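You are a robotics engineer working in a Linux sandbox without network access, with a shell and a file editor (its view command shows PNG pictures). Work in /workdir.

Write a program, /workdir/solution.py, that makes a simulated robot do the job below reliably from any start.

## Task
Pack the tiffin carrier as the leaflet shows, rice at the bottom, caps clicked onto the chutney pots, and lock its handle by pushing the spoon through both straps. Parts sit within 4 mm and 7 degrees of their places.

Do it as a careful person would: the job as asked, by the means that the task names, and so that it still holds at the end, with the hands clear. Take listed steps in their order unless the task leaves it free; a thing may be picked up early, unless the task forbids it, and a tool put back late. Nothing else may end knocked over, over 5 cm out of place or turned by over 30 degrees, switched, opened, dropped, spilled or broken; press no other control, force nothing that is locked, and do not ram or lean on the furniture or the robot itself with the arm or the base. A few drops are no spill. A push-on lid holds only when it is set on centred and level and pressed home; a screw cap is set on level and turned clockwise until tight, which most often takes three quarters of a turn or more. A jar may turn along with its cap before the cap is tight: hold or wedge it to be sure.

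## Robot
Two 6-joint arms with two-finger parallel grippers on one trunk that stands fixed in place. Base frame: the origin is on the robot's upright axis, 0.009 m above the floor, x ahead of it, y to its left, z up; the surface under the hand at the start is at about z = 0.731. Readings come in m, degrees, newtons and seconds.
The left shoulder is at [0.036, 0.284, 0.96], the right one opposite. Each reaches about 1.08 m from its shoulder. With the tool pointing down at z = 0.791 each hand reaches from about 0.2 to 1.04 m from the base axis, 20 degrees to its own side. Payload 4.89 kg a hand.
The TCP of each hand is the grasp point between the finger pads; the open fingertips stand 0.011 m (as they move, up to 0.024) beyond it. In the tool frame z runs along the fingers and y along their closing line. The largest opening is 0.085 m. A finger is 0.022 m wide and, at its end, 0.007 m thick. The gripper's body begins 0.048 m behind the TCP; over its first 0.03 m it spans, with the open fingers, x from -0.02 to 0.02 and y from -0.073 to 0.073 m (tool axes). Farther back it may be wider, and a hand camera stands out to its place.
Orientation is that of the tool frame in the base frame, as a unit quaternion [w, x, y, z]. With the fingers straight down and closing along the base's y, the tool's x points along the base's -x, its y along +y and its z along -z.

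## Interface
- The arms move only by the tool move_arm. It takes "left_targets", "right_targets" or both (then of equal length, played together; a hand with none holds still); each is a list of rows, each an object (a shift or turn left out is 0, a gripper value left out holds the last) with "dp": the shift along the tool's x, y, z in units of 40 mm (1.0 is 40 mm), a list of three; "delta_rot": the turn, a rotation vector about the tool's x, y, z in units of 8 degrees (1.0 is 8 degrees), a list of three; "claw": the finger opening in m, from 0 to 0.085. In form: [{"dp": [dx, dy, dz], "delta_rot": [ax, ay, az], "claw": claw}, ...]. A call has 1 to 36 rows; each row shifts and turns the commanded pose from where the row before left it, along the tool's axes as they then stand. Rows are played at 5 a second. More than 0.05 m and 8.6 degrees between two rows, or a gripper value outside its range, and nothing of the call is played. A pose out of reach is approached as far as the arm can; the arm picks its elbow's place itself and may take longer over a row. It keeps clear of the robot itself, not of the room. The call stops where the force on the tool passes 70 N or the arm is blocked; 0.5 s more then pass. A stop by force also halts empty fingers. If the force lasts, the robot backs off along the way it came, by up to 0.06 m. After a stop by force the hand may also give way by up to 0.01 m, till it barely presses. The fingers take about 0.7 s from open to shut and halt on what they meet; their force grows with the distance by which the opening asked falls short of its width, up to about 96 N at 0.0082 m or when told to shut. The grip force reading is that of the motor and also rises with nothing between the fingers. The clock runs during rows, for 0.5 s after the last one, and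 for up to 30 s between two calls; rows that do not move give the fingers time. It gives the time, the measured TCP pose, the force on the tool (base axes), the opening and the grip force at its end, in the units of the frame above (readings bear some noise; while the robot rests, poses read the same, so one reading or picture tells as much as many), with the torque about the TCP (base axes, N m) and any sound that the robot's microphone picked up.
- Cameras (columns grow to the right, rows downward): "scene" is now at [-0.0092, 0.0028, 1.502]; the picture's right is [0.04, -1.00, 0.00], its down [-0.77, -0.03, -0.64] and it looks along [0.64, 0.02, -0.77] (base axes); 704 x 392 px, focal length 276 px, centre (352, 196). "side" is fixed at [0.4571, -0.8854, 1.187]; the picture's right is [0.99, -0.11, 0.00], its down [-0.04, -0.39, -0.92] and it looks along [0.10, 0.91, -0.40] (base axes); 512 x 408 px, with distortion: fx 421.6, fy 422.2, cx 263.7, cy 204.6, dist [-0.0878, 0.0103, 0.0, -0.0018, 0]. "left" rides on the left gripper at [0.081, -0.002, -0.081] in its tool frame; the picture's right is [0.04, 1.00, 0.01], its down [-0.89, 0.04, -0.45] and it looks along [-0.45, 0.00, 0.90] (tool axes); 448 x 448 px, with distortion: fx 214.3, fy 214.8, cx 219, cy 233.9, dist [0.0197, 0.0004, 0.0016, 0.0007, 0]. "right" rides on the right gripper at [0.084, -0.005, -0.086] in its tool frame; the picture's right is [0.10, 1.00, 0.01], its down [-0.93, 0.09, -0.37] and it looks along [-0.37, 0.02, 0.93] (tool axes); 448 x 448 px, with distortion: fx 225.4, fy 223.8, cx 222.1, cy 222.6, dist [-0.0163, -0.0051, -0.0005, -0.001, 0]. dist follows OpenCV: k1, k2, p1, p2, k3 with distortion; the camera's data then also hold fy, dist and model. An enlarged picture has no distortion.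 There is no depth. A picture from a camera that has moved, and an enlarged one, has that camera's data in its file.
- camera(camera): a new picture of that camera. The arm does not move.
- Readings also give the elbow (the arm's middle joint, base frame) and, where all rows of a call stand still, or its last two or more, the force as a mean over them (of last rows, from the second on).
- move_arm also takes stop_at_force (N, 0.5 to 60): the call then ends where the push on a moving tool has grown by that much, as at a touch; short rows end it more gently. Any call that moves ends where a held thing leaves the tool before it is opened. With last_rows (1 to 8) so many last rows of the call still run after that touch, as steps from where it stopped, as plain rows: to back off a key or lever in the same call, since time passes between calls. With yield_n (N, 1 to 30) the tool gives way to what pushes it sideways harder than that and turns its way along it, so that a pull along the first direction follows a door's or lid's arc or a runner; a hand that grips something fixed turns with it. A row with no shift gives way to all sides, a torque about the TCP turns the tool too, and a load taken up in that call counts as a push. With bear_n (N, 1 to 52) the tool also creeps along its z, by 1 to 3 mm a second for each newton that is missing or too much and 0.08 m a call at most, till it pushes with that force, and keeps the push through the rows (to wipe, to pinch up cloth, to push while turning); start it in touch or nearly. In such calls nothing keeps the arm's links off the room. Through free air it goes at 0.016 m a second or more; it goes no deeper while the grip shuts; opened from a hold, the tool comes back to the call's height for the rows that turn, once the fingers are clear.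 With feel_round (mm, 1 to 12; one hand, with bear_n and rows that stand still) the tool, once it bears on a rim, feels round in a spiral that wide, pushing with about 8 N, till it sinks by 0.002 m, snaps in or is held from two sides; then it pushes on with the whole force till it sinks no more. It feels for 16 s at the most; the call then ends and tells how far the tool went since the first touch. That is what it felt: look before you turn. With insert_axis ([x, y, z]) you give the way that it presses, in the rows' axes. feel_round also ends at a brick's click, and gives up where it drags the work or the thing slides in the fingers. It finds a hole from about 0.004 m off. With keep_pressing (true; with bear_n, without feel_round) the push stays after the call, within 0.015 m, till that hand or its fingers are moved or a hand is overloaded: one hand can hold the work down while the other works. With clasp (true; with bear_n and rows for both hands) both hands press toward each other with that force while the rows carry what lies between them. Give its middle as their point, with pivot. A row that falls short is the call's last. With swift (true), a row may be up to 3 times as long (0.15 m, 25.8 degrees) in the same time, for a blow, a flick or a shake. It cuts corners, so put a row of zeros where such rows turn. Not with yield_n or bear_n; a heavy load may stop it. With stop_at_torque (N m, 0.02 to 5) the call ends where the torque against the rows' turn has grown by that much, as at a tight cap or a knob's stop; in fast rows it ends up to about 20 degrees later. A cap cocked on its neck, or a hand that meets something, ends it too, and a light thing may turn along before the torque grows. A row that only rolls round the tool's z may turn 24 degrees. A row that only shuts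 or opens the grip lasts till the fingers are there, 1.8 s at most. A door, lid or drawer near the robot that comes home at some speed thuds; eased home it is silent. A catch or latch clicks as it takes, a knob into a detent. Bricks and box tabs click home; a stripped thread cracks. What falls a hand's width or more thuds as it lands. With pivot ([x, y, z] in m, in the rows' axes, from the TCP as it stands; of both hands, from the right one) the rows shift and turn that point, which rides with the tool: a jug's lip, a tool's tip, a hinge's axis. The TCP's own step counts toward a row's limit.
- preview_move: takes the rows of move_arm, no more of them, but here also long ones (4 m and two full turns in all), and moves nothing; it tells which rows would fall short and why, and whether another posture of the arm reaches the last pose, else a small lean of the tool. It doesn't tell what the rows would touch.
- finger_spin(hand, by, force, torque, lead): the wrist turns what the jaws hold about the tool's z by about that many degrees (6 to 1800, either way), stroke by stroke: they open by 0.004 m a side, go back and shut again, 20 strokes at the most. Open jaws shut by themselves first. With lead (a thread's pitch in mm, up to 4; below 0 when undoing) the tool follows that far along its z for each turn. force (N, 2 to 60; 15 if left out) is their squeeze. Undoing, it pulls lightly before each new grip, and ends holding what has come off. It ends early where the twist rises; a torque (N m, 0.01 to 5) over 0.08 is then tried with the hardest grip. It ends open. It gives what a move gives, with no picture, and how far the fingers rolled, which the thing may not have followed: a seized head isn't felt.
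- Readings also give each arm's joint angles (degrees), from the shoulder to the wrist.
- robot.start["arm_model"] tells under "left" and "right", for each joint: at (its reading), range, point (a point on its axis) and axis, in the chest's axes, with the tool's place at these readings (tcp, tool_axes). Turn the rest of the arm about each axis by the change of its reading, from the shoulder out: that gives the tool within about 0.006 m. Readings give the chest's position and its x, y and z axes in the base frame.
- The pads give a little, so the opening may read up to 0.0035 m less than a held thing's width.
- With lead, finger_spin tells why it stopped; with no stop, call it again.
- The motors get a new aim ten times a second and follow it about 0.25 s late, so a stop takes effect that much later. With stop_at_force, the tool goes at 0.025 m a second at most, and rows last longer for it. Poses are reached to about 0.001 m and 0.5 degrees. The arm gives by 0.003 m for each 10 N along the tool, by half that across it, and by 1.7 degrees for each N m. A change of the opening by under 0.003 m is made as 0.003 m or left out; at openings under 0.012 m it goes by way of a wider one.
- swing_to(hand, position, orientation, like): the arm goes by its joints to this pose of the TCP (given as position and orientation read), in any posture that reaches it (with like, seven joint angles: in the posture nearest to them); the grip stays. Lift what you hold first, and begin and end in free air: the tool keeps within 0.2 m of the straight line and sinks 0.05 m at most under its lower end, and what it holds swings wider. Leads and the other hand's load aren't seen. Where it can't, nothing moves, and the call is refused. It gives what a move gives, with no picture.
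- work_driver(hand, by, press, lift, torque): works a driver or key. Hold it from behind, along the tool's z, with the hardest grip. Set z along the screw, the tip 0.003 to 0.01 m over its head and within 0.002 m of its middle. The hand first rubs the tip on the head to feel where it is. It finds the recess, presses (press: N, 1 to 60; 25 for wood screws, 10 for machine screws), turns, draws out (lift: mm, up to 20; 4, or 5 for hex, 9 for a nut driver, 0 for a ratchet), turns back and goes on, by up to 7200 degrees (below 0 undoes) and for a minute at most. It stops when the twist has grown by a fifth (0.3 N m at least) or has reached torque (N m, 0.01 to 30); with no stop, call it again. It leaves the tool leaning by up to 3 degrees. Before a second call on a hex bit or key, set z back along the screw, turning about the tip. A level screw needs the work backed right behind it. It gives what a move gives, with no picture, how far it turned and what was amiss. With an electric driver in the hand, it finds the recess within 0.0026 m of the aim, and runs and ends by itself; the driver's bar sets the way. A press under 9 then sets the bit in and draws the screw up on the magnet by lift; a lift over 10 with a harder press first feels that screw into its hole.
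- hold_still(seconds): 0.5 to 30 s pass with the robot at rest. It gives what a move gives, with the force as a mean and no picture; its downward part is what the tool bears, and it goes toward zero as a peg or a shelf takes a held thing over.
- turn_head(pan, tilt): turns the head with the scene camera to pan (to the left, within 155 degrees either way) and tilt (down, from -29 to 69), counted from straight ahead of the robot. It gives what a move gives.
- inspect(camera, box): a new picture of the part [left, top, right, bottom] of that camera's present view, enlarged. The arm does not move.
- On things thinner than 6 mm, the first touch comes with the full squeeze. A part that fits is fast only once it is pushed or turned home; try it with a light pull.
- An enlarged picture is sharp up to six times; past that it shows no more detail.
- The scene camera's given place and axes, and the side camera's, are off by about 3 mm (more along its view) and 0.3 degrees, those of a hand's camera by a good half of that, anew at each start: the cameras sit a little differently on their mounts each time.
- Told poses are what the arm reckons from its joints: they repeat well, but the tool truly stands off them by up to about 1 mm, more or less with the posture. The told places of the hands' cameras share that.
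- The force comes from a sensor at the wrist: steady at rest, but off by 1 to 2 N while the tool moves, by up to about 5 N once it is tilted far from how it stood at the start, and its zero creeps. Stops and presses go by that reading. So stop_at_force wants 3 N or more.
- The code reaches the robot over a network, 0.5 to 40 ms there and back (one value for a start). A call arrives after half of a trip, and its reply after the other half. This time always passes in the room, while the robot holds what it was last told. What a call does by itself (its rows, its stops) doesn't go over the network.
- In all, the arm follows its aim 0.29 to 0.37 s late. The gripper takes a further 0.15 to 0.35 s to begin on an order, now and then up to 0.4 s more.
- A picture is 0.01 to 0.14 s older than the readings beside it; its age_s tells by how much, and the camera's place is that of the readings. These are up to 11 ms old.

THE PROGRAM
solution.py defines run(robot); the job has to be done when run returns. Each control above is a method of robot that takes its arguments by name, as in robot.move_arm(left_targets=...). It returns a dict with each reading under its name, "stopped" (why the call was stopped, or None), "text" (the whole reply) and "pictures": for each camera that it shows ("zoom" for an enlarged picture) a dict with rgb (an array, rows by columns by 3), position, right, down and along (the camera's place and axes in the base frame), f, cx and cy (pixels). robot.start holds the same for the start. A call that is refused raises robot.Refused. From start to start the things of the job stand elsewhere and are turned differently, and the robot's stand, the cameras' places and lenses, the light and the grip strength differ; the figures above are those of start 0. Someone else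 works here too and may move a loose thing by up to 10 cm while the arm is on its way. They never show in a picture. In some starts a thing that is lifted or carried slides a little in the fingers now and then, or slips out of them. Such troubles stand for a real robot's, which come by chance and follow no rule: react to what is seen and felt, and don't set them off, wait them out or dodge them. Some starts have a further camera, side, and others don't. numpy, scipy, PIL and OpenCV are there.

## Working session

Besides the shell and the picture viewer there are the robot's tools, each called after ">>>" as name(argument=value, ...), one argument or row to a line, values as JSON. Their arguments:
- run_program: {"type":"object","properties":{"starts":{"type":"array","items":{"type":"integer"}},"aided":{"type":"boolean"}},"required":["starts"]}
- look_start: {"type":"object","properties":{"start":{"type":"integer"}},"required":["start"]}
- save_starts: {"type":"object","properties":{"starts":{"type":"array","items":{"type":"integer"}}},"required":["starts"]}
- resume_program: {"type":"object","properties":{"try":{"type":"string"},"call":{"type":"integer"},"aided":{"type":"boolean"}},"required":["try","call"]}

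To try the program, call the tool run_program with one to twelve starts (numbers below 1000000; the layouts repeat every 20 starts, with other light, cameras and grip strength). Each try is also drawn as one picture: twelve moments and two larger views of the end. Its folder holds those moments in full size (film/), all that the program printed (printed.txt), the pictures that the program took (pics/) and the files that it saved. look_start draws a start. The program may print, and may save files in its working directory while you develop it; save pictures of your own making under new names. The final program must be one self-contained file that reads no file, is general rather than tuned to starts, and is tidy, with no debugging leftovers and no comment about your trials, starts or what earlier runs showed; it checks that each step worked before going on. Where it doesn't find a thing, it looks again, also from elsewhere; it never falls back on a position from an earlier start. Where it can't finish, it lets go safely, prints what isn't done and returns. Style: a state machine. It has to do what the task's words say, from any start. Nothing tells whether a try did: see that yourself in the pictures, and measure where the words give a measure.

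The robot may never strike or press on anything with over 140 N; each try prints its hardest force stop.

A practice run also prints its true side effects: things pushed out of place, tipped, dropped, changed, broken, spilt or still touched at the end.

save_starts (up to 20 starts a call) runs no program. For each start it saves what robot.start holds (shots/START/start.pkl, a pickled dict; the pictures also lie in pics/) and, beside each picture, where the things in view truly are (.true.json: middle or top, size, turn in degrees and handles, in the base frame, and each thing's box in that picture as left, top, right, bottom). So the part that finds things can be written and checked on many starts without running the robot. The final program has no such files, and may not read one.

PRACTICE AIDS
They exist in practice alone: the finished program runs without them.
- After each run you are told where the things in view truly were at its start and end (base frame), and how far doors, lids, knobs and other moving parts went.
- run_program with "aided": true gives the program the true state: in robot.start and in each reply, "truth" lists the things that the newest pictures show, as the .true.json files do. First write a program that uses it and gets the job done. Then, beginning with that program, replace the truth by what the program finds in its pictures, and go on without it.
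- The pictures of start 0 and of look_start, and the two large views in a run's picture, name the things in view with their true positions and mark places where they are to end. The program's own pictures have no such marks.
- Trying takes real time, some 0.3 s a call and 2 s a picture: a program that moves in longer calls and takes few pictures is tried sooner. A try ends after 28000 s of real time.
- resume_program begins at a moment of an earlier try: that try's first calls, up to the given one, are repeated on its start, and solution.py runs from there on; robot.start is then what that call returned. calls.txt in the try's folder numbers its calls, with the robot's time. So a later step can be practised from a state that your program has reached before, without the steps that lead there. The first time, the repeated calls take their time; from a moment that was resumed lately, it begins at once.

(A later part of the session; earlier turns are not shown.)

```bash
cd /workdir && cat src/i_job.py
```

```text
# ----------------------------------------------------------------------------------------------------- the job

class State(Enum):
    SURVEY = auto()
    CALIBRATE = auto()
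    CHOOSE = auto()
    SEARCH = auto()
    LOOK = auto()
    PLAN = auto()
    TAKE = auto()
    AIM = auto()
    PLACE = auto()
    PRESS = auto()
    CHECK = auto()
    RECOVER = auto()
    FINISH = auto()


SURFACE_GUESS = 740.0
TROUBLES_A_STEP = 8
CALIBRATION_VIEWS = [((0, 0, 1), 270, 0), ((-0.5, 0, 1), 290, 0), ((0, -0.5, 1), 300, -90), ((0.35, 0, 1), 290, -45),
                     ((0, 0.5, 1), 300, 0), ((-0.2, 0, 1), 280, 90), ((0, 0, 1), 430, 45)]


class Packer:
    """The state machine. Each state is the method of its name, which returns the next state or raises Trouble."""

    def __init__(self, robot):
        self.robot = robot
        self.head = Camera(robot, "scene")
        self.arms = [Arm(robot, "left"), Arm(robot, "right")]
        self.bench = None
        self.packed = {}        # the parts in place, by the name of their step
        self.troubles = 0       # in the present step
        self.part = None        # the part at work,
        self.seat = None        # where it is going,
        self.visit = None       # how the hand gets to it or to its seat,
        self.held = None        # and its pose in the tool frame while it is gripped
        self.way_out = []       # the poses that lead the hand back to the safe height

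    def run(self, state=State.SURVEY):
        while state:
            try:
                state = getattr(self, state.name.lower())()
            except (Trouble, self.robot.Refused) as trouble:
                print(f"{self.step.name if self.step else 'end'}: {trouble}")
                self.troubles += 1
                state = state is not State.FINISH and (State.RECOVER if self.troubles < TROUBLES_A_STEP else State.FINISH)
        undone = [step.name for step in STEPS if step.name not in self.packed]
        print("Not done: " + ", ".join(undone) if undone else "The tiffin carrier is packed and locked.")

    # ---- states

    def survey(self):
        """Finds the frame, the leaflet and the loose parts roughly, from afar."""
        for arm in self.arms:
            arm.move(arm.parking)
        for eye, y in product([self.head] + self.arms, (0, 250, -250)):
            sights = [(eye.view(middle, 180), middle, (170, 200)) for middle in lattice((520, 800), y, SURFACE_GUESS)]
            frame = best_of(find for sight, scale in product(sights, span(0.9, 1.16, 0.02))
                            for find in recognise(FRAME, *sight, scale))
            if frame:
                break
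        else:
            raise Trouble("the frame is nowhere to be seen")
        self.bench = bench = Bench(frame.pose, frame.scale)
        behind = bench.board @ (0, -170, 0)
        leaflet = best_of(recognise(LEAFLET, self.head.view(behind, 230), behind, (100, 170), 1.0))
        bench.parts.append(Part(LEAFLET, leaflet.pose if leaflet else Pose(behind), loose=False))
        self.move_in()
        bench.notice(self.head_sights())
        return State.CALIBRATE

    def calibrate(self):
        """Learns how each hand's camera sits, and the size of the parts, from views round a tin."""
        bench, scales, frame_views = self.bench, [], []
        for arm in self.arms:
            self.use(arm)
            tins = [part for part in bench.loose() if part.kind in TINS]
            if not tins:
                raise Trouble("no tin is to be seen")
            tin = min(tins, key=lambda part: apart(part.pose.p, arm.shoulder))
            views = [self.views(self.middle(tin), 95, [direction], distance, yaw)[0]
                     for direction, distance, yaw in CALIBRATION_VIEWS]
            found = fit(ANY_TIN, views, triangulate(ANY_TIN, views, tin.pose, bench.scale, 30), bench.scale,
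                        (8, 8, 8, 0, 0, 0, 0.03, 2, 2, 2, 0.2, 0.2, 0.2), (6, 4, 3, 2, 1, 0.6, 0.6))
            if found.quality < 0.5:
                raise Trouble(f"the views of the {arm.name} camera don't agree")
            arm.camera.correction = arm.camera.correction @ found.correction
            scales.append(found.scale)
            bench.anchor(Pose((*bench.board.p[:2], found.pose.p[2]), bench.board.axes), np.mean(scales))
            frame_views += self.stereo(bench.board.p + 60 * UP, 130)
        found = measure(FRAME, frame_views, bench.board, bench.scale, 30)
        if found.quality < 0.4:
            raise Trouble("the frame isn't where it seemed to be")
        bench.anchor(found.pose, bench.scale)
        self.move_in()
        self.packed["frame"] = bench.frame
        return State.CHOOSE

    def choose(self):
        if not self.step:
            return State.FINISH
        parts = self.bench.loose(self.step.kind)
        if not parts:
            return State.SEARCH
        self.part = min(parts, key=lambda part: (not self.bench.in_carrier(part.pose.p), part.tries))
        self.part.tries += 1
        return State.LOOK

    def search(self):
        """Looks for a missing part with the head's camera, then with the hands' cameras all over the bench."""
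        bench = self.bench
        self.travel(self.arm.parking)
        bench.notice(self.head_sights())
        for x, y in product((400, 150, -150, -400), (-150, 30, 210)):
            if bench.loose(self.step.kind):
                break
            self.use(self.arms[x < 0])
            middle = bench.board @ (x, y, 0)
            bench.notice([(self.views(middle, 200, [UP], 400)[0], middle, (140, 170))])
        if not bench.loose(self.step.kind):
            raise Trouble("it is nowhere to be seen")
        return State.CHOOSE

    def look(self):
        """Measures the part and its neighbours."""
        bench, part = self.bench, self.part
        self.use(self.arms[bool(bench.aside(part.pose.p) < 0) or part.kind is SPOON])
        views = self.stereo(self.middle(part), part.kind.radius / 2 + 100)
        bench.notice([(view, np.r_[part.pose.p[:2], bench.board.p[2]], (120, 120)) for view in views])
        for other in bench.loose():
            if apart(other.pose.p, part.pose.p) < other.kind.radius / 2 + part.kind.radius / 2 + 85:
                if bench.in_carrier(other.pose.p):
                    guess = other.pose.raised(self.true_seat().p[2] - other.pose.p[2])
                    found = measure(other.kind.on_any_ground, views, guess, bench.scale, seated=True)
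                else:
                    found = measure(other.kind, views, other.pose, bench.scale)
                likely = other is part or abs(found.pose.p[2] - other.pose.p[2]) < 16
                if found.quality > 0.45 and likely and bench.vacant(found.pose.p, other):
                    other.pose = found.pose
                elif other is part:
                    bench.parts.remove(part)
        if part not in bench.parts:
            raise Trouble("it isn't where it was last seen")
        return self.accept() if self.sits_right() else State.PLAN

    def plan(self):
        """Chooses hand and grip. A part that no grip gets to its seat goes to a free spot first."""
        bench, part = self.bench, self.part
        arms = [arm for arm in self.arms if arm.side * bench.aside(part.pose.p) > -200]
        for self.seat in (self.true_seat(), bench.free_spot(part)):
            visits = [plan_take(arm, bench, part, self.seat) for arm in arms]
            for arm, visit in zip(arms, visits):
                if visit and arm is not self.arm:
                    visit.cost += 0.15
            self.visit = cheapest(visits)
            if self.visit:
                self.use(next(arm for arm, visit in zip(arms, visits) if visit is self.visit))
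                return State.TAKE
        raise Trouble("no hand can get at it")

    def take(self):
        arm, part, scale = self.arm, self.part, self.bench.scale
        grip = part.pose.inverse() @ self.visit.goal
        self.approach(self.visit, grip.inverse() @ (scale * part.kind.solid), HOLDS[part.kind].width * scale + OPEN_TO_TAKE)
        view = arm.view(self.middle(part), part.kind.radius * scale + 15)
        found = fit(part.kind, [view], part.pose, scale, (1, 1, 1, 0, 0, 0.5 * bool(part.kind.period)))
        if found.quality < 0.4:
            raise Trouble("it has moved")
        part.pose = found.pose
        goal = part.pose @ grip
        part.grasps += (goal,)
        arm.settle(goal.moved(0.7 * LIFT))
        if arm.feel(goal, 4, speed=12, near=3) > 3:
            raise Trouble("the fingers met something")
        self.close_on(HOLDS[part.kind])
        error = arm.pose.inverse() @ goal
        self.held = turn(y=error.rotation[1]).moved(error.p * (1, 0, 1)) @ grip.inverse()
        if part.kind is SPOON and part.pose.p[2] > self.bench.board.p[2] + TIN_HEIGHT:
            self.way_out = [pose.moved(part.pose.axes[:, 0] * SPOON_STROKE * scale) for pose in (goal, self.way_out[1])]
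        if arm.feel(self.way_out[0], 9 if part.kind in TINS else 5, speed=25):
            self.let_go(OPEN_TO_TAKE)
            self.way_out = [aloft(arm, self.bench, arm.goal)]
            raise Trouble("it doesn't come free")
        self.way_out.pop(0)
        self.measure_load()
        self.withdraw()
        return State.AIM

    def aim(self):
        """Measures the seat with the hand turned as it will be there, so that the camera's errors cancel."""
        arm, bench = self.arm, self.bench
        self.find_way_in()
        if bench.in_carrier(self.seat.p):
            base = self.packed[self.step.base]
            base = Part(STRAPS, base.pose) if self.part.kind is HANDLE else base
            tool = Pose(axes=self.visit.goal.axes)
            ahead, views = np.arcsin(tool.axes[2, 0]) / (5 if self.part.kind is SPOON else 2) + 0.05, []
            for side in (0.25, -0.25):
                back = tool @ unit(np.array([np.sin(ahead), side, -np.cos(ahead)]))
                pose = tool.moved(self.middle(base) + 200 * back) @ Pose(-arm.camera.mount.p)
                pose = pose.moved(back * (aloft(arm, bench, pose, self.load).p[2] - pose.p[2]) / back[2])
                self.travel(arm.drawn_in(aloft(arm, bench, pose, self.load)), rest=2)
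                views.append(arm.view(self.middle(base), 125 if base.kind is FRAME else base.kind.radius * 1.2 + 20))
            self.remeasure(base, views)
            self.seat = self.true_seat()
        self.measure_load()
        self.find_way_in()
        return State.PLACE

    def place(self):
        arm, hold = self.arm, HOLDS[self.part.kind]
        self.approach(self.visit, self.load)
        arm.settle(self.visit.hover)
        self.land(self.visit, 5.0 if hold.soft else 4.0)
        self.part.pose = self.seat
        self.let_go(hold.play)
        self.withdraw()
        if not self.bench.in_carrier(self.seat.p):
            raise Trouble("it was set aside for a better grip")
        return State.CHECK

    def check(self):
        """Looks whether the part sits where the leaflet has it."""
        part, scale = self.part, self.bench.scale
        around = self.top_tin if part.kind.small else part
        views = self.stereo(self.middle(around), around.kind.radius * scale + 15, spread=0.2)
        if around is not part:
            self.remeasure(around, views)
        found = measure(part.kind.on_any_ground, views, self.true_seat(), scale, 12, twist=6, seated=True)
        if found.quality < 0.3:
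            raise Trouble("it isn't to be seen in its place")
        part.pose = found.pose
        if not self.sits_right():
            raise Trouble("it doesn't sit right")
        return self.accept()

    def press(self):
        """Presses a cap with the fingertips, harder and harder, until it clicks."""
        for arm in sorted(self.arms, key=lambda arm: arm is not self.arm):
            if visit := plan_press(arm, self.bench, self.part):
                break
        else:
            raise Trouble("no hand can press it")
        self.use(arm)
        self.approach(visit, None, PRESS_OPENING)
        arm.feel(visit.goal.raised(-4), 3, speed=7, near=8)
        for force in (20, 35, 52):
            if not any(arm.clicked for arm in self.arms):
                arm.play([{}] * 10, bear_n=force)
        arm.goal = Pose(arm.pose.p, arm.goal.axes)
        self.withdraw()
        if not any(arm.clicked for arm in self.arms):
            raise Trouble("it didn't click")
        return self.tick_off()

    def recover(self):
        """Brings the hand back to the safe height, and goes on with the part or looks for it anew."""
        self.get_clear()
        if not self.packed:
            return State.SURVEY
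        if not self.held:
            return State.CHOOSE
        if self.troubles % 3 == 0:
            self.seat = self.bench.free_spot(self.part)
        return State.AIM

    def finish(self):
        """Sets down what is still held, and takes the hand away."""
        self.get_clear()
        if self.held:
            self.seat = self.bench.free_spot(self.part)
            self.find_way_in()
            self.approach(self.visit, self.load)
            self.arm.feel(self.visit.goal, 4, speed=10, near=5)
            self.let_go(OPEN_TO_TAKE)
            self.withdraw()
        self.travel(self.arm.parking)

    # ---- what is being done

    @property
    def step(self):
        """The next step. A part that already lies in the carrier goes to the nearest of its kind's free seats."""
        undone, part = [step for step in STEPS if step.name not in self.packed], self.part
        if undone and part and part.loose and part.kind is undone[0].kind and self.bench.in_carrier(part.pose.p):
            return min((step for step in undone if step.kind is part.kind),
                       key=lambda step: apart(self.true_seat(step).p, part.pose.p))
        return undone[0] if undone else None

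    @property
    def load(self):
        return self.held @ (self.bench.scale * self.part.kind.solid)

    def middle(self, part):
        return part.pose @ (UP * part.kind.level * self.bench.scale)

    def true_seat(self, step=None):
        step = step or self.step
        return self.packed[step.base].pose.levelled() @ Pose(step.seat.p * self.bench.scale, step.seat.axes)

    @property
    def top_tin(self):
        return [part for part in self.packed.values() if part.kind in TINS][-1]

    def sits_right(self):
        error = self.true_seat().inverse() @ self.part.pose
        return np.linalg.norm(error.p) < 4 and error.tilt < (7 if self.part.kind.small else 2)

    def accept(self):
        return State.PRESS if self.part.kind is CAP else self.tick_off()

    def find_way_in(self):
        self.visit = plan_release(self.arm, self.bench, self.part, self.seat, self.held.inverse())
        if not self.visit:
            raise Trouble("the hand can't get it to its place")

    def tick_off(self):
        self.part.loose = False
        self.packed[self.step.name] = self.part
        self.troubles = 0
        for arm in self.arms:
            arm.clicked = False
        return State.CHOOSE

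    # ---- seeing

    def head_sights(self):
        middles = self.bench.board @ lattice((370, 0, -370), (-130, 170), 0)
        return [(self.head.view(middle, 180), middle, (170, 210)) for middle in middles]

    def views(self, point, radius, directions, distance=300, yaw=None):
        views = []
        for pose in vantages(self.arm, self.bench, point, directions, distance, yaw):
            self.travel(pose, rest=2)
            views.append(self.arm.view(point, radius))
        return views

    def stereo(self, point, radius, spread=0.28):
        """Two views from above, past the carrier's sides."""
        outward = self.bench.board.axes[:, 0] if self.bench.in_carrier(point) else point - self.bench.board.p
        across = spread * unit(np.cross(UP, outward))
        return self.views(point, radius, [UP + across, UP - across], 260)

    def remeasure(self, part, views):
        """Brings the pose of a part of the carrier up to date: the stack shifts a little as it grows."""
        scale, frame = self.bench.scale, self.bench.frame
        kind = SEATED_HANDLE if part.kind is HANDLE else part.kind.on_any_ground
        guesses = [part.pose]
        if kind is not STRAPS:
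            guesses.append(triangulate(kind, views, part.pose, scale, 12, height_known=True))
        slack = 3, 3, 0.2 if kind in (STRAPS, SEATED_HANDLE) else 3, 0, 0, 1.5 * bool(kind.period)
        found = refit(kind, views, guesses, scale, slack)
        if found.quality < 0.3:
            raise Trouble(f"the {part.kind.name} isn't to be seen in its place")
        part.pose = found.pose
        if kind in TINS:
            centred = Pose((*part.pose.p[:2], frame.pose.p[2]), part.pose.axes)
            found = refit(STRAPS, views, [frame.pose, centred], scale, (2, 1, 0.5, 0, 0, 1))
        if kind in (*TINS, STRAPS) and found.quality > 0.5:
            frame.pose = found.pose

    def still_holds(self):
        """Sees how the part sits in the fingers, if it still does. The grip on soft food is too light to go by."""
        arm, kind, scale = self.arm, self.part.kind, self.bench.scale
        view = arm.view(arm.pose @ self.held @ (UP * kind.level * scale), 1.3 * kind.radius * scale + 5)
        found = measure_held(kind, [view], arm.pose, self.held, scale)
        seen = found.quality > 0.45
        if seen:
            self.held = arm.pose.inverse() @ found.pose
        return seen and HOLDS[kind].soft or arm.pinches(HOLDS[kind].width * scale)

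    def measure_load(self):
        if not self.still_holds():
            raise Trouble("it slipped out of the fingers")

    # ---- moving

    def move_in(self):
        """Tells the arms where the bench is, and parks them beside the carrier."""
        for arm in self.arms:
            arm.board = self.bench.board
            beside = self.bench.board @ (330 * arm.side, self.bench.board.p[0] - 420, 440)
            arm.parking = down().moved(beside)
            arm.move(arm.parking)

    def use(self, arm):
        if arm is not self.arm:
            self.travel(self.arm.parking)
            self.arm = arm

    def travel(self, pose, **options):
        """Moves the hand through free air, on a way that stays within reach."""
        arm, speed = self.arm, 140 if self.held else 200
        arm.move(*map(arm.drawn_in, arm.steps(arm.goal, pose, speed)[:-1]), pose, speed=speed, **options)

    def approach(self, visit, load, opening=None):
        top = aloft(self.arm, self.bench, visit.hover, load)
        self.travel(top, opening=opening)
        self.way_out = [top]
        self.arm.move(visit.hover, speed=100, rest=2)
        self.way_out = [visit.hover, top]

    def withdraw(self):
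        while self.way_out:
            self.arm.move(self.way_out[0], speed=50 if len(self.way_out) > 1 else 120)
            self.way_out.pop(0)

    def close_on(self, hold):
        """Closes in two goes, as fast fingers dent.

        Jaws that are sent a millimetre past their first touch press hard, so soft food is felt for in small steps.
        """
        width = hold.width * self.bench.scale
        for tighter in 0.2 * self.part.slips + 0.35 * np.arange(10 if hold.soft else 1):
            opening = width - hold.squeeze - tighter
            if width > 12:
                self.arm.claw(max(opening + 3.2, width + 1.3 - tighter))
            self.arm.claw(opening)
            if self.arm.pinches(width):
                return
        self.arm.claw(width + OPEN_TO_TAKE)
        raise Trouble("the fingers didn't get hold of it")

    def let_go(self, play):
        """Opens no wider than need be, so that the pads guide what drops."""
        self.held = None
        for wider in (0, 3):
            self.arm.claw(HOLDS[self.part.kind].width * self.bench.scale + play + wider)
            if self.arm.squeeze < 1.2:
                break

    def land(self, visit, near):
        """Feels the way into the seat, making up for what the part slides in the fingers.

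        Where the part catches on an edge, it tries again a little to the side.
        """
        arm, back = self.arm, unit(visit.way)
        across = unit(np.cross(back, (1, 0, 0)))
        dodges = np.r_[circle(0, 0, 1), circle(1.3, 0, 4), circle(2.4, 0, 8)] @ [across, np.cross(back, across), back]
        aim, load, misses = visit.goal, self.load, 0
        for _ in dodges:
            self.measure_load()
            if np.linalg.norm(self.load - load, axis=1).max() > 2:
                aim, load, misses = visit.rest @ self.held.inverse(), self.load, 0
                if np.linalg.norm((aim.inverse() @ visit.goal).rotation) > 4:
                    raise Trouble("it has turned in the fingers")
            goal = aim.moved(dodges[misses])
            arm.move(goal.moved(back * (back @ (arm.goal.p - goal.p))), speed=20)
            short = arm.feel(goal, 4, speed=7, near=near)
            if short < near:
                return
            arm.move(goal.moved((short + 3) * back), speed=20, rest=2)
            misses += 1
        raise Trouble("it doesn't go into its place")

    def get_clear(self):
        if self.held and not self.still_holds():
            fallen = (self.arm.pose @ self.held).levelled()
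            level = self.true_seat() if self.bench.in_carrier(fallen.p) else self.bench.board
            self.part.pose = fallen.raised(level.p[2] - fallen.p[2])
            self.part.slips += 1
            self.let_go(HOLDS[self.part.kind].play)
        self.withdraw()


def run(robot):
    Packer(robot).run()
```

```bash
cd /workdir; cat dev/log.py; cat tools/ed.py tools/s.py tools/d.py
```

```text
# ---- development wrapper (never part of the final file)
import pickle, time, traceback, sys
LOG, FITS, TRACE = [], [], []
np.set_printoptions(precision=1, suppress=True, linewidth=200)
TRUTH = {}
NAMES = {"rice tin": "rice", "quartered tin": "quartered", "green tin": "green", "pot": "chutney", "straps": "frame", "tin": " tin"}


def say(*a):
    TRACE.append("%4d " % (len(LOG) - 1) + " ".join(str(x) for x in a))


def slim(reply):
    out = dict(reply)
    out["pictures"] = {k: dict(p, rgb=cv2.imencode(".jpg", p["rgb"][..., ::-1], [1, 97, cv2.IMWRITE_JPEG_SAMPLING_FACTOR, cv2.IMWRITE_JPEG_SAMPLING_FACTOR_444])[1]) for k, p in reply.get("pictures", {}).items()}
    return out


class Tap:
    def __init__(self, robot):
        self._robot, self.start, self.Refused = robot, robot.start, robot.Refused
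        LOG.append(("start", {}, slim(robot.start)))

    def __getattr__(self, name):
        def call(**kw):
            try:
                reply = getattr(self._robot, name)(**kw)
            except self.Refused as e:
                LOG.append((name, kw, {"refused": str(e)})); say("REFUSED", e)
                raise
            LOG.append((name, kw, slim(reply)))
            if reply.get("pictures"): TRUTH["now"] = reply.get("truth") or []
            if name == "move_arm":
                h = "left" if "left_targets" in kw else "right"; rows = kw[h + "_targets"]
                extra = [l[:110] for l in reply["text"].split("\n") if "heard" in l or "reach" in l]
                if reply["stopped"] or extra or "dp" not in rows[0] or "stop_at_force" in kw and len(rows) < 36:
                    say("   ", h[0], {k: v for k, v in kw.items() if "targets" not in k} or "", "claw %.1f" % (1000 * rows[0]["claw"]) if "claw" in rows[0] else "", 1000 * np.array(reply[h + "_position"]), "F", reply[h + "_force"], "w %.1f g %.1f" % (1000 * reply[h + "_gripper_width"], reply[h + "_grip_force"]),
                        ("TOUCH" if "as much as was asked" in reply["stopped"] else reply["stopped"][:200]) if reply["stopped"] else "", extra or "")
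            return reply
        return call


def versus(kind, pose, scale):
    ts = [t for t in TRUTH.get("now", []) if NAMES.get(kind.name, kind.name) in t["name"] and t["size"][0] < .26]
    if not ts: return ""
    t = min(ts, key=lambda t: np.linalg.norm(1000 * np.array(t["centre"]) - pose @ (0, 0, 500 * t["size"][2])))
    d = pose @ (0, 0, 500 * t["size"][2]) - 1000 * np.array(t["centre"])
    return "| err %s yaw %s tilt* %s" % (d, "%.1f" % wrap(pose.yaw - t["yaw"], 180) if kind.period else "-", t["tilt"])


_vi = View.__init__
def _view_init(self, picture, correction, tool=None, opening=None):
    _vi(self, picture, correction, tool, opening)
    self.info = (len(LOG) - 1, (correction.p, correction.axes), tool and (tool.p, tool.axes), opening)
View.__init__ = _view_init


def _spy(f):
    def g(kind, views, guess, scale, *a, **k):
        r = f(kind, views, guess, scale, *a, **k)
        who = sys._getframe(1).f_code.co_name
        if hasattr(Packer, who):
            FITS.append(dict(who=who, kind=kind.name, views=[v.info for v in views], guess=(guess.p, guess.axes), pose=(r.pose.p, r.pose.axes), scale=r.scale, quality=r.quality, truth=TRUTH.get("now")))
            say("  #%d" % (len(FITS) - 1), who, kind.name, "q %.2f" % r.quality, r.pose.p, "d", r.pose.p - guess.p, "yaw %.1f tilt %.1f" % (r.pose.yaw, r.pose.tilt), "s %.4f" % r.scale if r.scale != scale else "", versus(kind, r.pose, scale))
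        return r
    return g
fit, measure = _spy(fit), _spy(measure)
_rf = refit
def refit(kind, views, guesses, scale, slack):
    def remeasure(): return _spy(lambda *a: _rf(kind, views, guesses, scale, slack))(kind, views, guesses[0], scale)
    return remeasure()
_mh = measure_held
def measure_held(kind, views, tool, held, scale):
    def measure_load(): return _spy(lambda *a: _mh(kind, views, tool, held, scale))(kind, views, tool @ held, scale)
    return measure_load()


import io, base64, zlib
SNAPS = {}
def freeze(packer, name):
    class P(pickle.Pickler):
        def persistent_id(self, o):
            if isinstance(o, Kind): return ("kind", o.name)
            if isinstance(o, Tap): return ("robot", 0)
            if isinstance(o, type) and globals().get(o.__name__) is o: return ("class", o.__name__)
            if isinstance(o, np.ndarray) and o.ndim == 3 and o.dtype == np.uint8: return ("rgb", o.shape)
    b = io.BytesIO(); P(b, 1 + 1).dump((packer, name)); return zlib.compress(b.getvalue())
def thaw(blob, robot):
    class U(pickle.Unpickler):
        def persistent_load(self, i):
            return {"kind": lambda: next(k for k in globals().values() if isinstance(k, Kind) and k.name == i[1]), "robot": lambda: robot, "class": lambda: globals()[i[1]], "rgb": lambda: np.zeros(i[1], np.uint8)}[i[0]]()
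    return U(io.BytesIO(zlib.decompress(blob))).load()
RESUME = None


def _state(name):
    f = getattr(Packer, name)
    def g(self):
        t = time.process_time()
        if name in ("choose", "take", "aim", "place", "check", "press", "recover"): SNAPS[len(LOG) - 1] = freeze(self, name)
        if name != "choose": say(name.upper(), self.step and self.step.name, self.arm.name if name in ("take", "look") else "")
        try:
            return f(self)
        except Trouble as e:
            say("!! TROUBLE", e); raise
        finally:
            if name in ("plan", "aim") and self.visit:
                g_ = self.visit.goal
                say("    cost %.2f" % self.visit.cost, g_.p, "yaw %.0f pitch %.1f roll %.1f" % ((g_ @ turn(y=180)).yaw, np.degrees(np.arcsin(g_.axes[2, 0])), np.degrees(np.arcsin(g_.axes[2, 1]))), "way", self.visit.way, "cpu %.1f" % (time.process_time() - t))
            if name in ("survey", "search") and self.bench: say("    parts", len(self.bench.loose()))
    setattr(Packer, name, g)
for _s in State: _state(_s.name.lower())

_run = run


def run(robot):
    t0 = time.time()
    try:
        if RESUME:
            packer, name = thaw(base64.b64decode(RESUME), Tap(robot))
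            packer.run(State[name.upper()])
        else:
            _run(Tap(robot))
    except Exception:
        say(traceback.format_exc()); print(traceback.format_exc()[-600:])
    finally:
        pickle.dump((LOG, FITS, SNAPS), open("log.pkl", "wb"))
        open("trace.txt", "w").write("\n".join(TRACE) + "\n")
        print("real %.0f s, cpu %.0f s, calls %d" % (time.time() - t0, time.process_time(), len(LOG)))
def sub(f,*pairs):
    import glob
    f=glob.glob('/workdir/src/'+f+'*')[0] if '/' not in f else f
    s=open(f).read()
    for a,b in zip(pairs[::2],pairs[1::2]):
        assert s.count(a)==1,(s.count(a),a)
        s=s.replace(a,b)
    open(f,'w').write(s)
def block(f,start,end,new):
    import glob
    f=glob.glob('/workdir/src/'+f+'*')[0] if '/' not in f else f
    s=open(f).read(); assert s.count(start)==1,(s.count(start),start)
    i=s.index(start); j=s.index(end,i+1) if end else len(s)
    open(f,'w').write(s[:i]+new+s[j:])
# python tools/s.py RUNGLOB [new] : in-hand changes > 2 mm or errors > 2.5 mm (tool axes), against truth. "new" recomputes with src
import sys,collections; sys.path.insert(0,'/workdir/tools')
from d import *
np.set_printoptions(precision=1)
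new=len(sys.argv)>2; only=sys.argv[3:]; E=collections.defaultdict(list)
for r in sorted(glob.glob('/workdir/runs/'+sys.argv[1]+'*')):
    L=pickle.load(open(r+'/log.pkl','rb')); held=None
    for n,F in enumerate(L[1]):
        k=KINDS[F['kind']]
        if F['who']=='take':
            held=None; shown=0; t=truth_near(F,k,Pose(*F['pose'])); bias=t and Pose(*F['pose'])@(0,0,500*t['size'][2])-1000*np.array(t['centre'])
        if F['who']!='measure_load' or only and k.name.split()[-1] not in only: continue
        tool=Pose(*F['views'][0][2]); g,p,q=Pose(*F['guess']),Pose(*F['pose']),F['quality']
        if new:
            held=held or tool.inverse()@g; g=tool@held
            f=measure_held(k,[lview(L[0],F['views'][0])],tool,held,F['scale']); p,q=f.pose,f.quality
            if q>.55: held=tool.inverse()@p
        t=truth_near(F,k,p)
        if not t or q<.45 or bias is None: continue
        e=(p@(0,0,500*t['size'][2])-1000*np.array(t['centre'])-bias)@tool.axes; d=(p.p-g.p)@tool.axes; E[k.name].append(np.r_[e,q])
        if (np.linalg.norm(d)>2 or np.linalg.norm(e)>2.8) and shown<1+(np.linalg.norm(d)>2):
            print(r[14:],'#%d'%n,k.name,'q%.2f'%q,'d',d,'err',e); shown+=1
for k in E: print(k,len(E[k]),'mean',np.mean(E[k],0)[:3],'sd',np.std(E[k],0)[:3],'q %.2f'%np.mean(E[k],0)[3])
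import sys,pickle,glob,fnmatch,json,types
import numpy as np,cv2
np.set_printoptions(precision=2,suppress=True,linewidth=200)
for _f in sorted(glob.glob('/workdir/src/*.py')): exec(compile(open(_f).read(),_f,'exec'))
def data(run):
    return pickle.load(open(run+'/data.pkl','rb'))
def mkview(e,corr=Pose()):
    return View(e['pic'],corr,e['tool'] and Pose(*e['tool']),e['opening'])
def sheet(ims,cols,out='/workdir/tmp/a.png',k=1):
    if k!=1: ims=[cv2.resize(i,None,fx=k,fy=k,interpolation=cv2.INTER_AREA) for i in ims]
    rows=[ims[i:i+cols] for i in range(0,len(ims),cols)]
    W=max(sum(i.shape[1] for i in r) for r in rows); Hh=sum(max(i.shape[0] for i in r) for r in rows)
    M=np.zeros((Hh,W,3),np.uint8); y=0
    for r in rows:
        x=0
        for i in r: M[y:y+i.shape[0],x:x+i.shape[1]]=i if i.ndim==3 else i[...,None]; x+=i.shape[1]
        y+=max(i.shape[0] for i in r)
    cv2.imwrite(out,M[...,::-1])
def label(im,t):
    im=np.ascontiguousarray(im).copy(); cv2.putText(im,str(t),(3,16),0,0.55,(255,255,0),1); return im
def kind_of(name):
    for k,K in (('rice','RICE_TIN'),('quartered','QUARTERED_TIN'),('green','GREEN_TIN'),('frame','FRAME'),('idli','IDLI'),('chutney','POT'),('cap','CAP'),('laddu','LADDU'),('lid','LID'),('handle','HANDLE'),('spoon','SPOON')):
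        if k in name: return globals()[K]
def tpose(t): return turn(z=t.get('yaw',0)).moved(1000*np.array(t['centre'])-(0,0,500*t['size'][2]))
def draw(v,kind,pose,scale,k=1,col=(0,255,0),im=None):
    im=cv2.resize(v.rgb,None,fx=k,fy=k,interpolation=cv2.INTER_CUBIC) if im is None else im
    o=kind.seen(pose,scale,v.pose.p); vis=v.shows(o.points)
    for u,s in zip((v.pixels(o.points)+.5)*k-.5,vis):
        if abs(u).max()<5000: cv2.circle(im,(int(round(u[0])),int(round(u[1]))),1,col if s else (255,0,0),-1)
    return im
RUNS=sorted(glob.glob('/workdir/runs/01[67]_*'),key=lambda r:r[-1])
def things_of(D):
    out={}
    for e in D:
        for t in e['truth'] or []:
            if t['size'][0]<.25: out[t['name'],tuple(np.round(t['centre'],2))]=t
    return list(out.values())
CAL=pickle.load(open('/workdir/tmp/cal.pkl','rb'))
def cview(r,e): return mkview(e,Pose(*CAL[r[-1],e['cam']][:2]) if e['cam']!='scene' else Pose())
CAL0=pickle.load(open('/workdir/tmp/cal0.pkl','rb'))
def old(run):
    return {e['tag']:e for e in pickle.load(open('/workdir/runs/%s_start0/log.pkl'%run,'rb'))}
def oview(e):
    c=CAL0.get(e['cam'],np.zeros(6)); corr=turn(*np.degrees(c[3:6])).moved(1000*c[:3])
    return View(e['pic'],corr,otool(e) if e['cam']==e['hand'] else None,min(85,1000*e['w']))
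def otool(e): return Pose(1000*e['p'],e['R'])

def runlog(r):
    r=glob.glob('/workdir/runs/'+r+'*')[0]
    return pickle.load(open(r+'/log.pkl','rb'))
def lview(LOG,info):
    i,corr,tool,opening=info
    p=dict(LOG[i][2]['pictures']['zoom']); p['rgb']=cv2.imdecode(p['rgb'],1)[...,::-1].copy()
    return View(p,Pose(*corr),tool and Pose(*tool),opening)
KINDS={k.name:k for k in list(globals().values()) if isinstance(k,Kind)}
def fviews(L,n):
    f=L[1][n]; return KINDS[f['kind']],[lview(L[0],i) for i in f['views']],Pose(*f['guess']),Pose(*f['pose']),f['scale']
def truth_near(F,kind,p):
    ts=[t for t in F['truth'] or [] if kind_of(t['name']) is kind and t['size'][0]<.26]
    return min(ts,key=lambda t:np.linalg.norm(1000*np.array(t['centre'])-p.p),default=None)
def supportfn(kind,v,pose,s,reach=1.2):
    o=kind.seen(pose,s,v.pose.p); o=o[v.shows(o.points)]
    a,e,st=nearest_edges(v,o,kind.tint,reach); ok=st>2
    n=a@pose.axes; n*=np.sign(np.sum(n*(pose.inverse()@o.points-UP*kind.level*s),1))[:,None]
    return np.degrees(np.arcsin(n[ok,2])),(e*np.sum(n*(a@pose.axes),1))[ok]/s
def binned(x,y,edges):
    x,y=np.concatenate(x),np.concatenate(y)
    return ' '.join('%d:%.2f'%((a+b)/2,np.median(y[(x>=a)&(x<b)])) for a,b in zip(edges,edges[1:]) if ((x>=a)&(x<b)).sum()>8)
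import io,zlib
def snap(run,call=None,L=None):
    S=(L or runlog(run))[2]
    if call is None: return sorted(S)
    class U(pickle.Unpickler):
        def persistent_load(self, i):
            return {"kind": lambda: KINDS[i[1]], "robot": lambda: None, "class": lambda: globals()[i[1]], "rgb": lambda: np.zeros(i[1], np.uint8)}[i[0]]()
    return U(io.BytesIO(zlib.decompress(S[max(c for c in S if c<=call)]))).load()[0]
```

```bash
cd /workdir && cat tmp/h2.py; cat tools/f.py tools/t.py tools/resume.sh tools/build.sh; ls; ls tries* 2>/dev/null | tail -20; df -h . | tail -1
```

```text
import sys; sys.path.insert(0,'/workdir/tools')
from d import *
np.set_printoptions(precision=1)
def err(F,k,p):
    t=truth_near(F,k,p); return t and (p@(0,0,500*t['size'][2])-1000*np.array(t['centre']),'%.1f'%wrap(p.yaw-t['yaw'],180),'tilt %.1f/%d'%(p.tilt,t['tilt']))
for r,ns in (('024_start9',(8,10,11)),('024_start5',(126,129))):
    L=runlog(r)
    for n in ns:
        F=L[1][n]; k,vs,g,p,s=fviews(L,n); tool=Pose(*F['views'][0][2])
        if n in(8,126): held=tool.inverse()@g
        f=measure_held(k,vs,tool,held,s); held=tool.inverse()@f.pose; print(r,n,'%.2f'%f.quality,*err(F,k,f.pose))
for r in ('024_start3','024_start5','022_start4','021_start4'):
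    L=runlog(r)
    for n,F in [(n,F) for n,F in enumerate(L[1]) if F['who']=='remeasure' and F['kind']=='handle'][:1]:
        k,vs,g,p,s=fviews(L,n); g=snap(r,F['views'][0][0],L).packed['handle'].pose
        f=refit(SEATED_HANDLE,vs,[g,triangulate(SEATED_HANDLE,vs,g,s,12,True)],s,(3,3,.2,0,0,1.5)); print(r,n,'%.2f'%F['quality'],*err(F,k,p),'-> %.2f'%f.quality,*err(F,k,f.pose))
# python tools/f.py RUN n n n ...   overlay of fits -> tmp/a.png
import sys; sys.path.insert(0,'/workdir/tools')
from d import *
L=runlog(sys.argv[1]); ims=[]; k=1; cols=3
for a in sys.argv[2:]:
    if a[0]=='k': k=float(a[1:]); continue
    if a[0]=='c': cols=int(a[1:]); continue
    if '_' in a: L=runlog(a); continue
    if a[0]=='p':
        p=list(L[0][int(a[1:])][2]['pictures'].values())[0]; ims.append(label(cv2.resize(cv2.imdecode(p['rgb'],1)[...,::-1],None,fx=k,fy=k,interpolation=cv2.INTER_CUBIC),a)); continue
    kind,vs,g,p,s=fviews(L,int(a))
    for v in vs: ims.append(label(draw(v,kind,p,s,k),'#%s %s q%.2f'%(a,L[1][int(a)]['who'],L[1][int(a)]['quality'])))
sheet(ims,cols)
# python tools/t.py RUN [a b] : compact trace;  without range: troubles with context
import sys,glob,re
for r in sorted(glob.glob('/workdir/runs/'+sys.argv[1]+('*' if '_' not in sys.argv[1] else ''))):
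    T=[re.sub(r' +',' ',l).replace("{'stop_at_force': 4}",'feel').replace('[ ','[').replace(' ]',']').replace(' yaw - ',' ').strip()[:230] for l in open(r+'/trace.txt')]
    print('==',r[14:])
    if len(sys.argv)>3:
        for l in T:
            if not l.split()[0].isdigit() or int(sys.argv[2])<=int(l.split()[0])<=int(sys.argv[3]): print(l)
    else:
        n=int(sys.argv[2]) if len(sys.argv)>2 else 2
        keep=set()
        for i,l in enumerate(T):
            if 'TROUBLE' in l or 'Traceback' in l or 'REFUSED' in l:
                keep|=set(range(i-n,i+1)); keep.add(max(j for j in range(i) if re.match(r'\d+ [A-Z]{3}',T[j])))
        for i in sorted(keep): print(T[i])
#!/bin/bash
# tools/resume.sh RUN CALL [extra.py] : dev build that goes on from that snapshot
cd /workdir; tools/build.sh dev; python -c "
import pickle,base64
S=pickle.load(open('runs/$1/log.pkl','rb'))[2]
open('solution.py','a').write('\nRESUME=%r\n'%base64.b64encode(S[$2]))"
[ -n "$3" ] && cat $3 >> solution.py; true
#!/bin/bash
# tools/build.sh [dev]
cd /workdir; cat src/*.py > solution.py
[ "$1" = dev ] && cat dev/log.py >> solution.py
python -c "import ast;ast.parse(open('/workdir/solution.py').read())" && python -c "import solution" && wc -l solution.py
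dev
exp
pics
runs
shots
solution.py
src
start0
tmp
tools
/dev/vda        252G  4.4G   77G   6% /
```

```bash
cd /workdir && time python tools/s.py 027 | tail -70
```

```text
027_start0 #79 pot q0.97 d [ 2.  -0.5  0.8] err [ 1.8 -0.2 -2.1]
027_start0 #158 spoon q0.96 d [-0.3  0.4  2.9] err [-0.9 -0.3  2.7]
027_start1 #45 idli q0.96 d [-1.5 -0.4  1.4] err [-1.4  0.8  1.3]
027_start1 #131 laddu q0.83 d [-2.6 -0.1  4. ] err [-3.1  0.2  3.3]
027_start1 #157 spoon q0.96 d [-0.8  0.5  3.2] err [-1.2  0.3  3.2]
027_start2 #76 green tin q0.70 d [ 0.1 -0.9  2.7] err [-0.8 -1.6  2.7]
027_start2 #135 laddu q0.88 d [-2.  -0.1  3.9] err [-2.8 -0.2  3.8]
027_start2 #145 laddu q0.88 d [-1.6 -0.3  1.8] err [-1.2 -0.1  1.2]
027_start5 #7 rice tin q0.75 d [ 0.1 -0.2  4.4] err [0.6 1.7 2.4]
027_start5 #14 quartered tin q0.82 d [ 1.  -1.6  0.7] err [-0.4  0.3  0.8]
027_start6 #8 rice tin q0.80 d [-0.6 -1.8  1. ] err [0.1 0.2 0.1]
027_start6 #52 idli q0.93 d [ 2.  -0.2 -1.5] err [ 2.1  0.1 -0.7]
027_start6 #62 idli q0.90 d [-1.9 -0.4  1.5] err [-2.1 -0.5  2.2]
027_start6 #122 laddu q0.92 d [-1.7 -0.2  1.8] err [-1.3 -0.   2.4]
027_start6 #159 spoon q0.97 d [-0.4  0.6  3.2] err [-0.2  0.1  3. ]
027_start7 #5 rice tin q0.73 d [-0.1 -1.9  1.9] err [-1.  -0.3  0.1]
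027_start7 #17 quartered tin q0.70 d [0.3 0.  4.8] err [-0.5  0.7  1.6]
027_start7 #129 laddu q0.79 d [-1.5 -0.6  1.8] err [-2.   0.1  2.2]
027_start7 #171 spoon q0.84 d [-1.6 -0.1  1.9] err [-0.2  0.   1. ]
027_start8 #6 rice tin q0.84 d [-0.9 -1.6  0.8] err [-0.1  0.2  0.8]
027_start8 #56 idli q0.92 d [ 1.7  0.1 -1.3] err [ 1.6 -0.7 -2.3]
027_start8 #117 laddu q0.86 d [-2.7 -0.1  3.6] err [-2.4 -0.3  4.1]
027_start8 #127 laddu q0.81 d [-2.4  0.4  4. ] err [-2.8  0.1  4.3]
027_start9 #5 rice tin q0.84 d [ 0.2 -2.1  1.4] err [-0.4  0.6  0.1]
027_start9 #13 quartered tin q0.72 d [-0.3  0.8  2.5] err [-0.4  1.5  2.1]
027_start9 #16 quartered tin q0.70 d [0.2 0.2 4.6] err [-0.4  2.9  2.7]
027_start9 #156 handle q0.78 d [-0.2  0.  -5.1] err [ 1.   0.5 -6.5]
027_start9 #170 handle q0.47 d [-6.9 -0.5  7. ] err [-8.4  0.  -4.5]
rice tin 24 mean [0.  0.2 0.4] sd [0.5 0.6 0.8] q 0.80
quartered tin 25 mean [-0.1  0.2  0.7] sd [0.4 1.2 0.8] q 0.76
idli 96 mean [ 0.4 -0.   0. ] sd [0.8 0.6 0.7] q 0.93
green tin 24 mean [ 0.1 -0.2  0.3] sd [0.7 0.8 0.9] q 0.79
pot 55 mean [ 0.4 -0.1 -0.2] sd [0.8 0.6 0.9] q 0.91
cap 128 mean [-0.4  0.   0.5] sd [0.5 0.4 0.5] q 0.97
laddu 49 mean [-1.  -0.   1.7] sd [1.3 0.7 1.7] q 0.85
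lid 21 mean [ 0.1 -0.1  0.2] sd [0.4 0.4 0.4] q 0.87
handle 34 mean [-0.1 -0.1 -1.8] sd [1.6 0.5 2.8] q 0.81
spoon 18 mean [-0.4  0.4  1.9] sd [0.8 0.3 1.5] q 0.88
real	0m1.060s
user	0m1.025s
sys	0m0.129s
```

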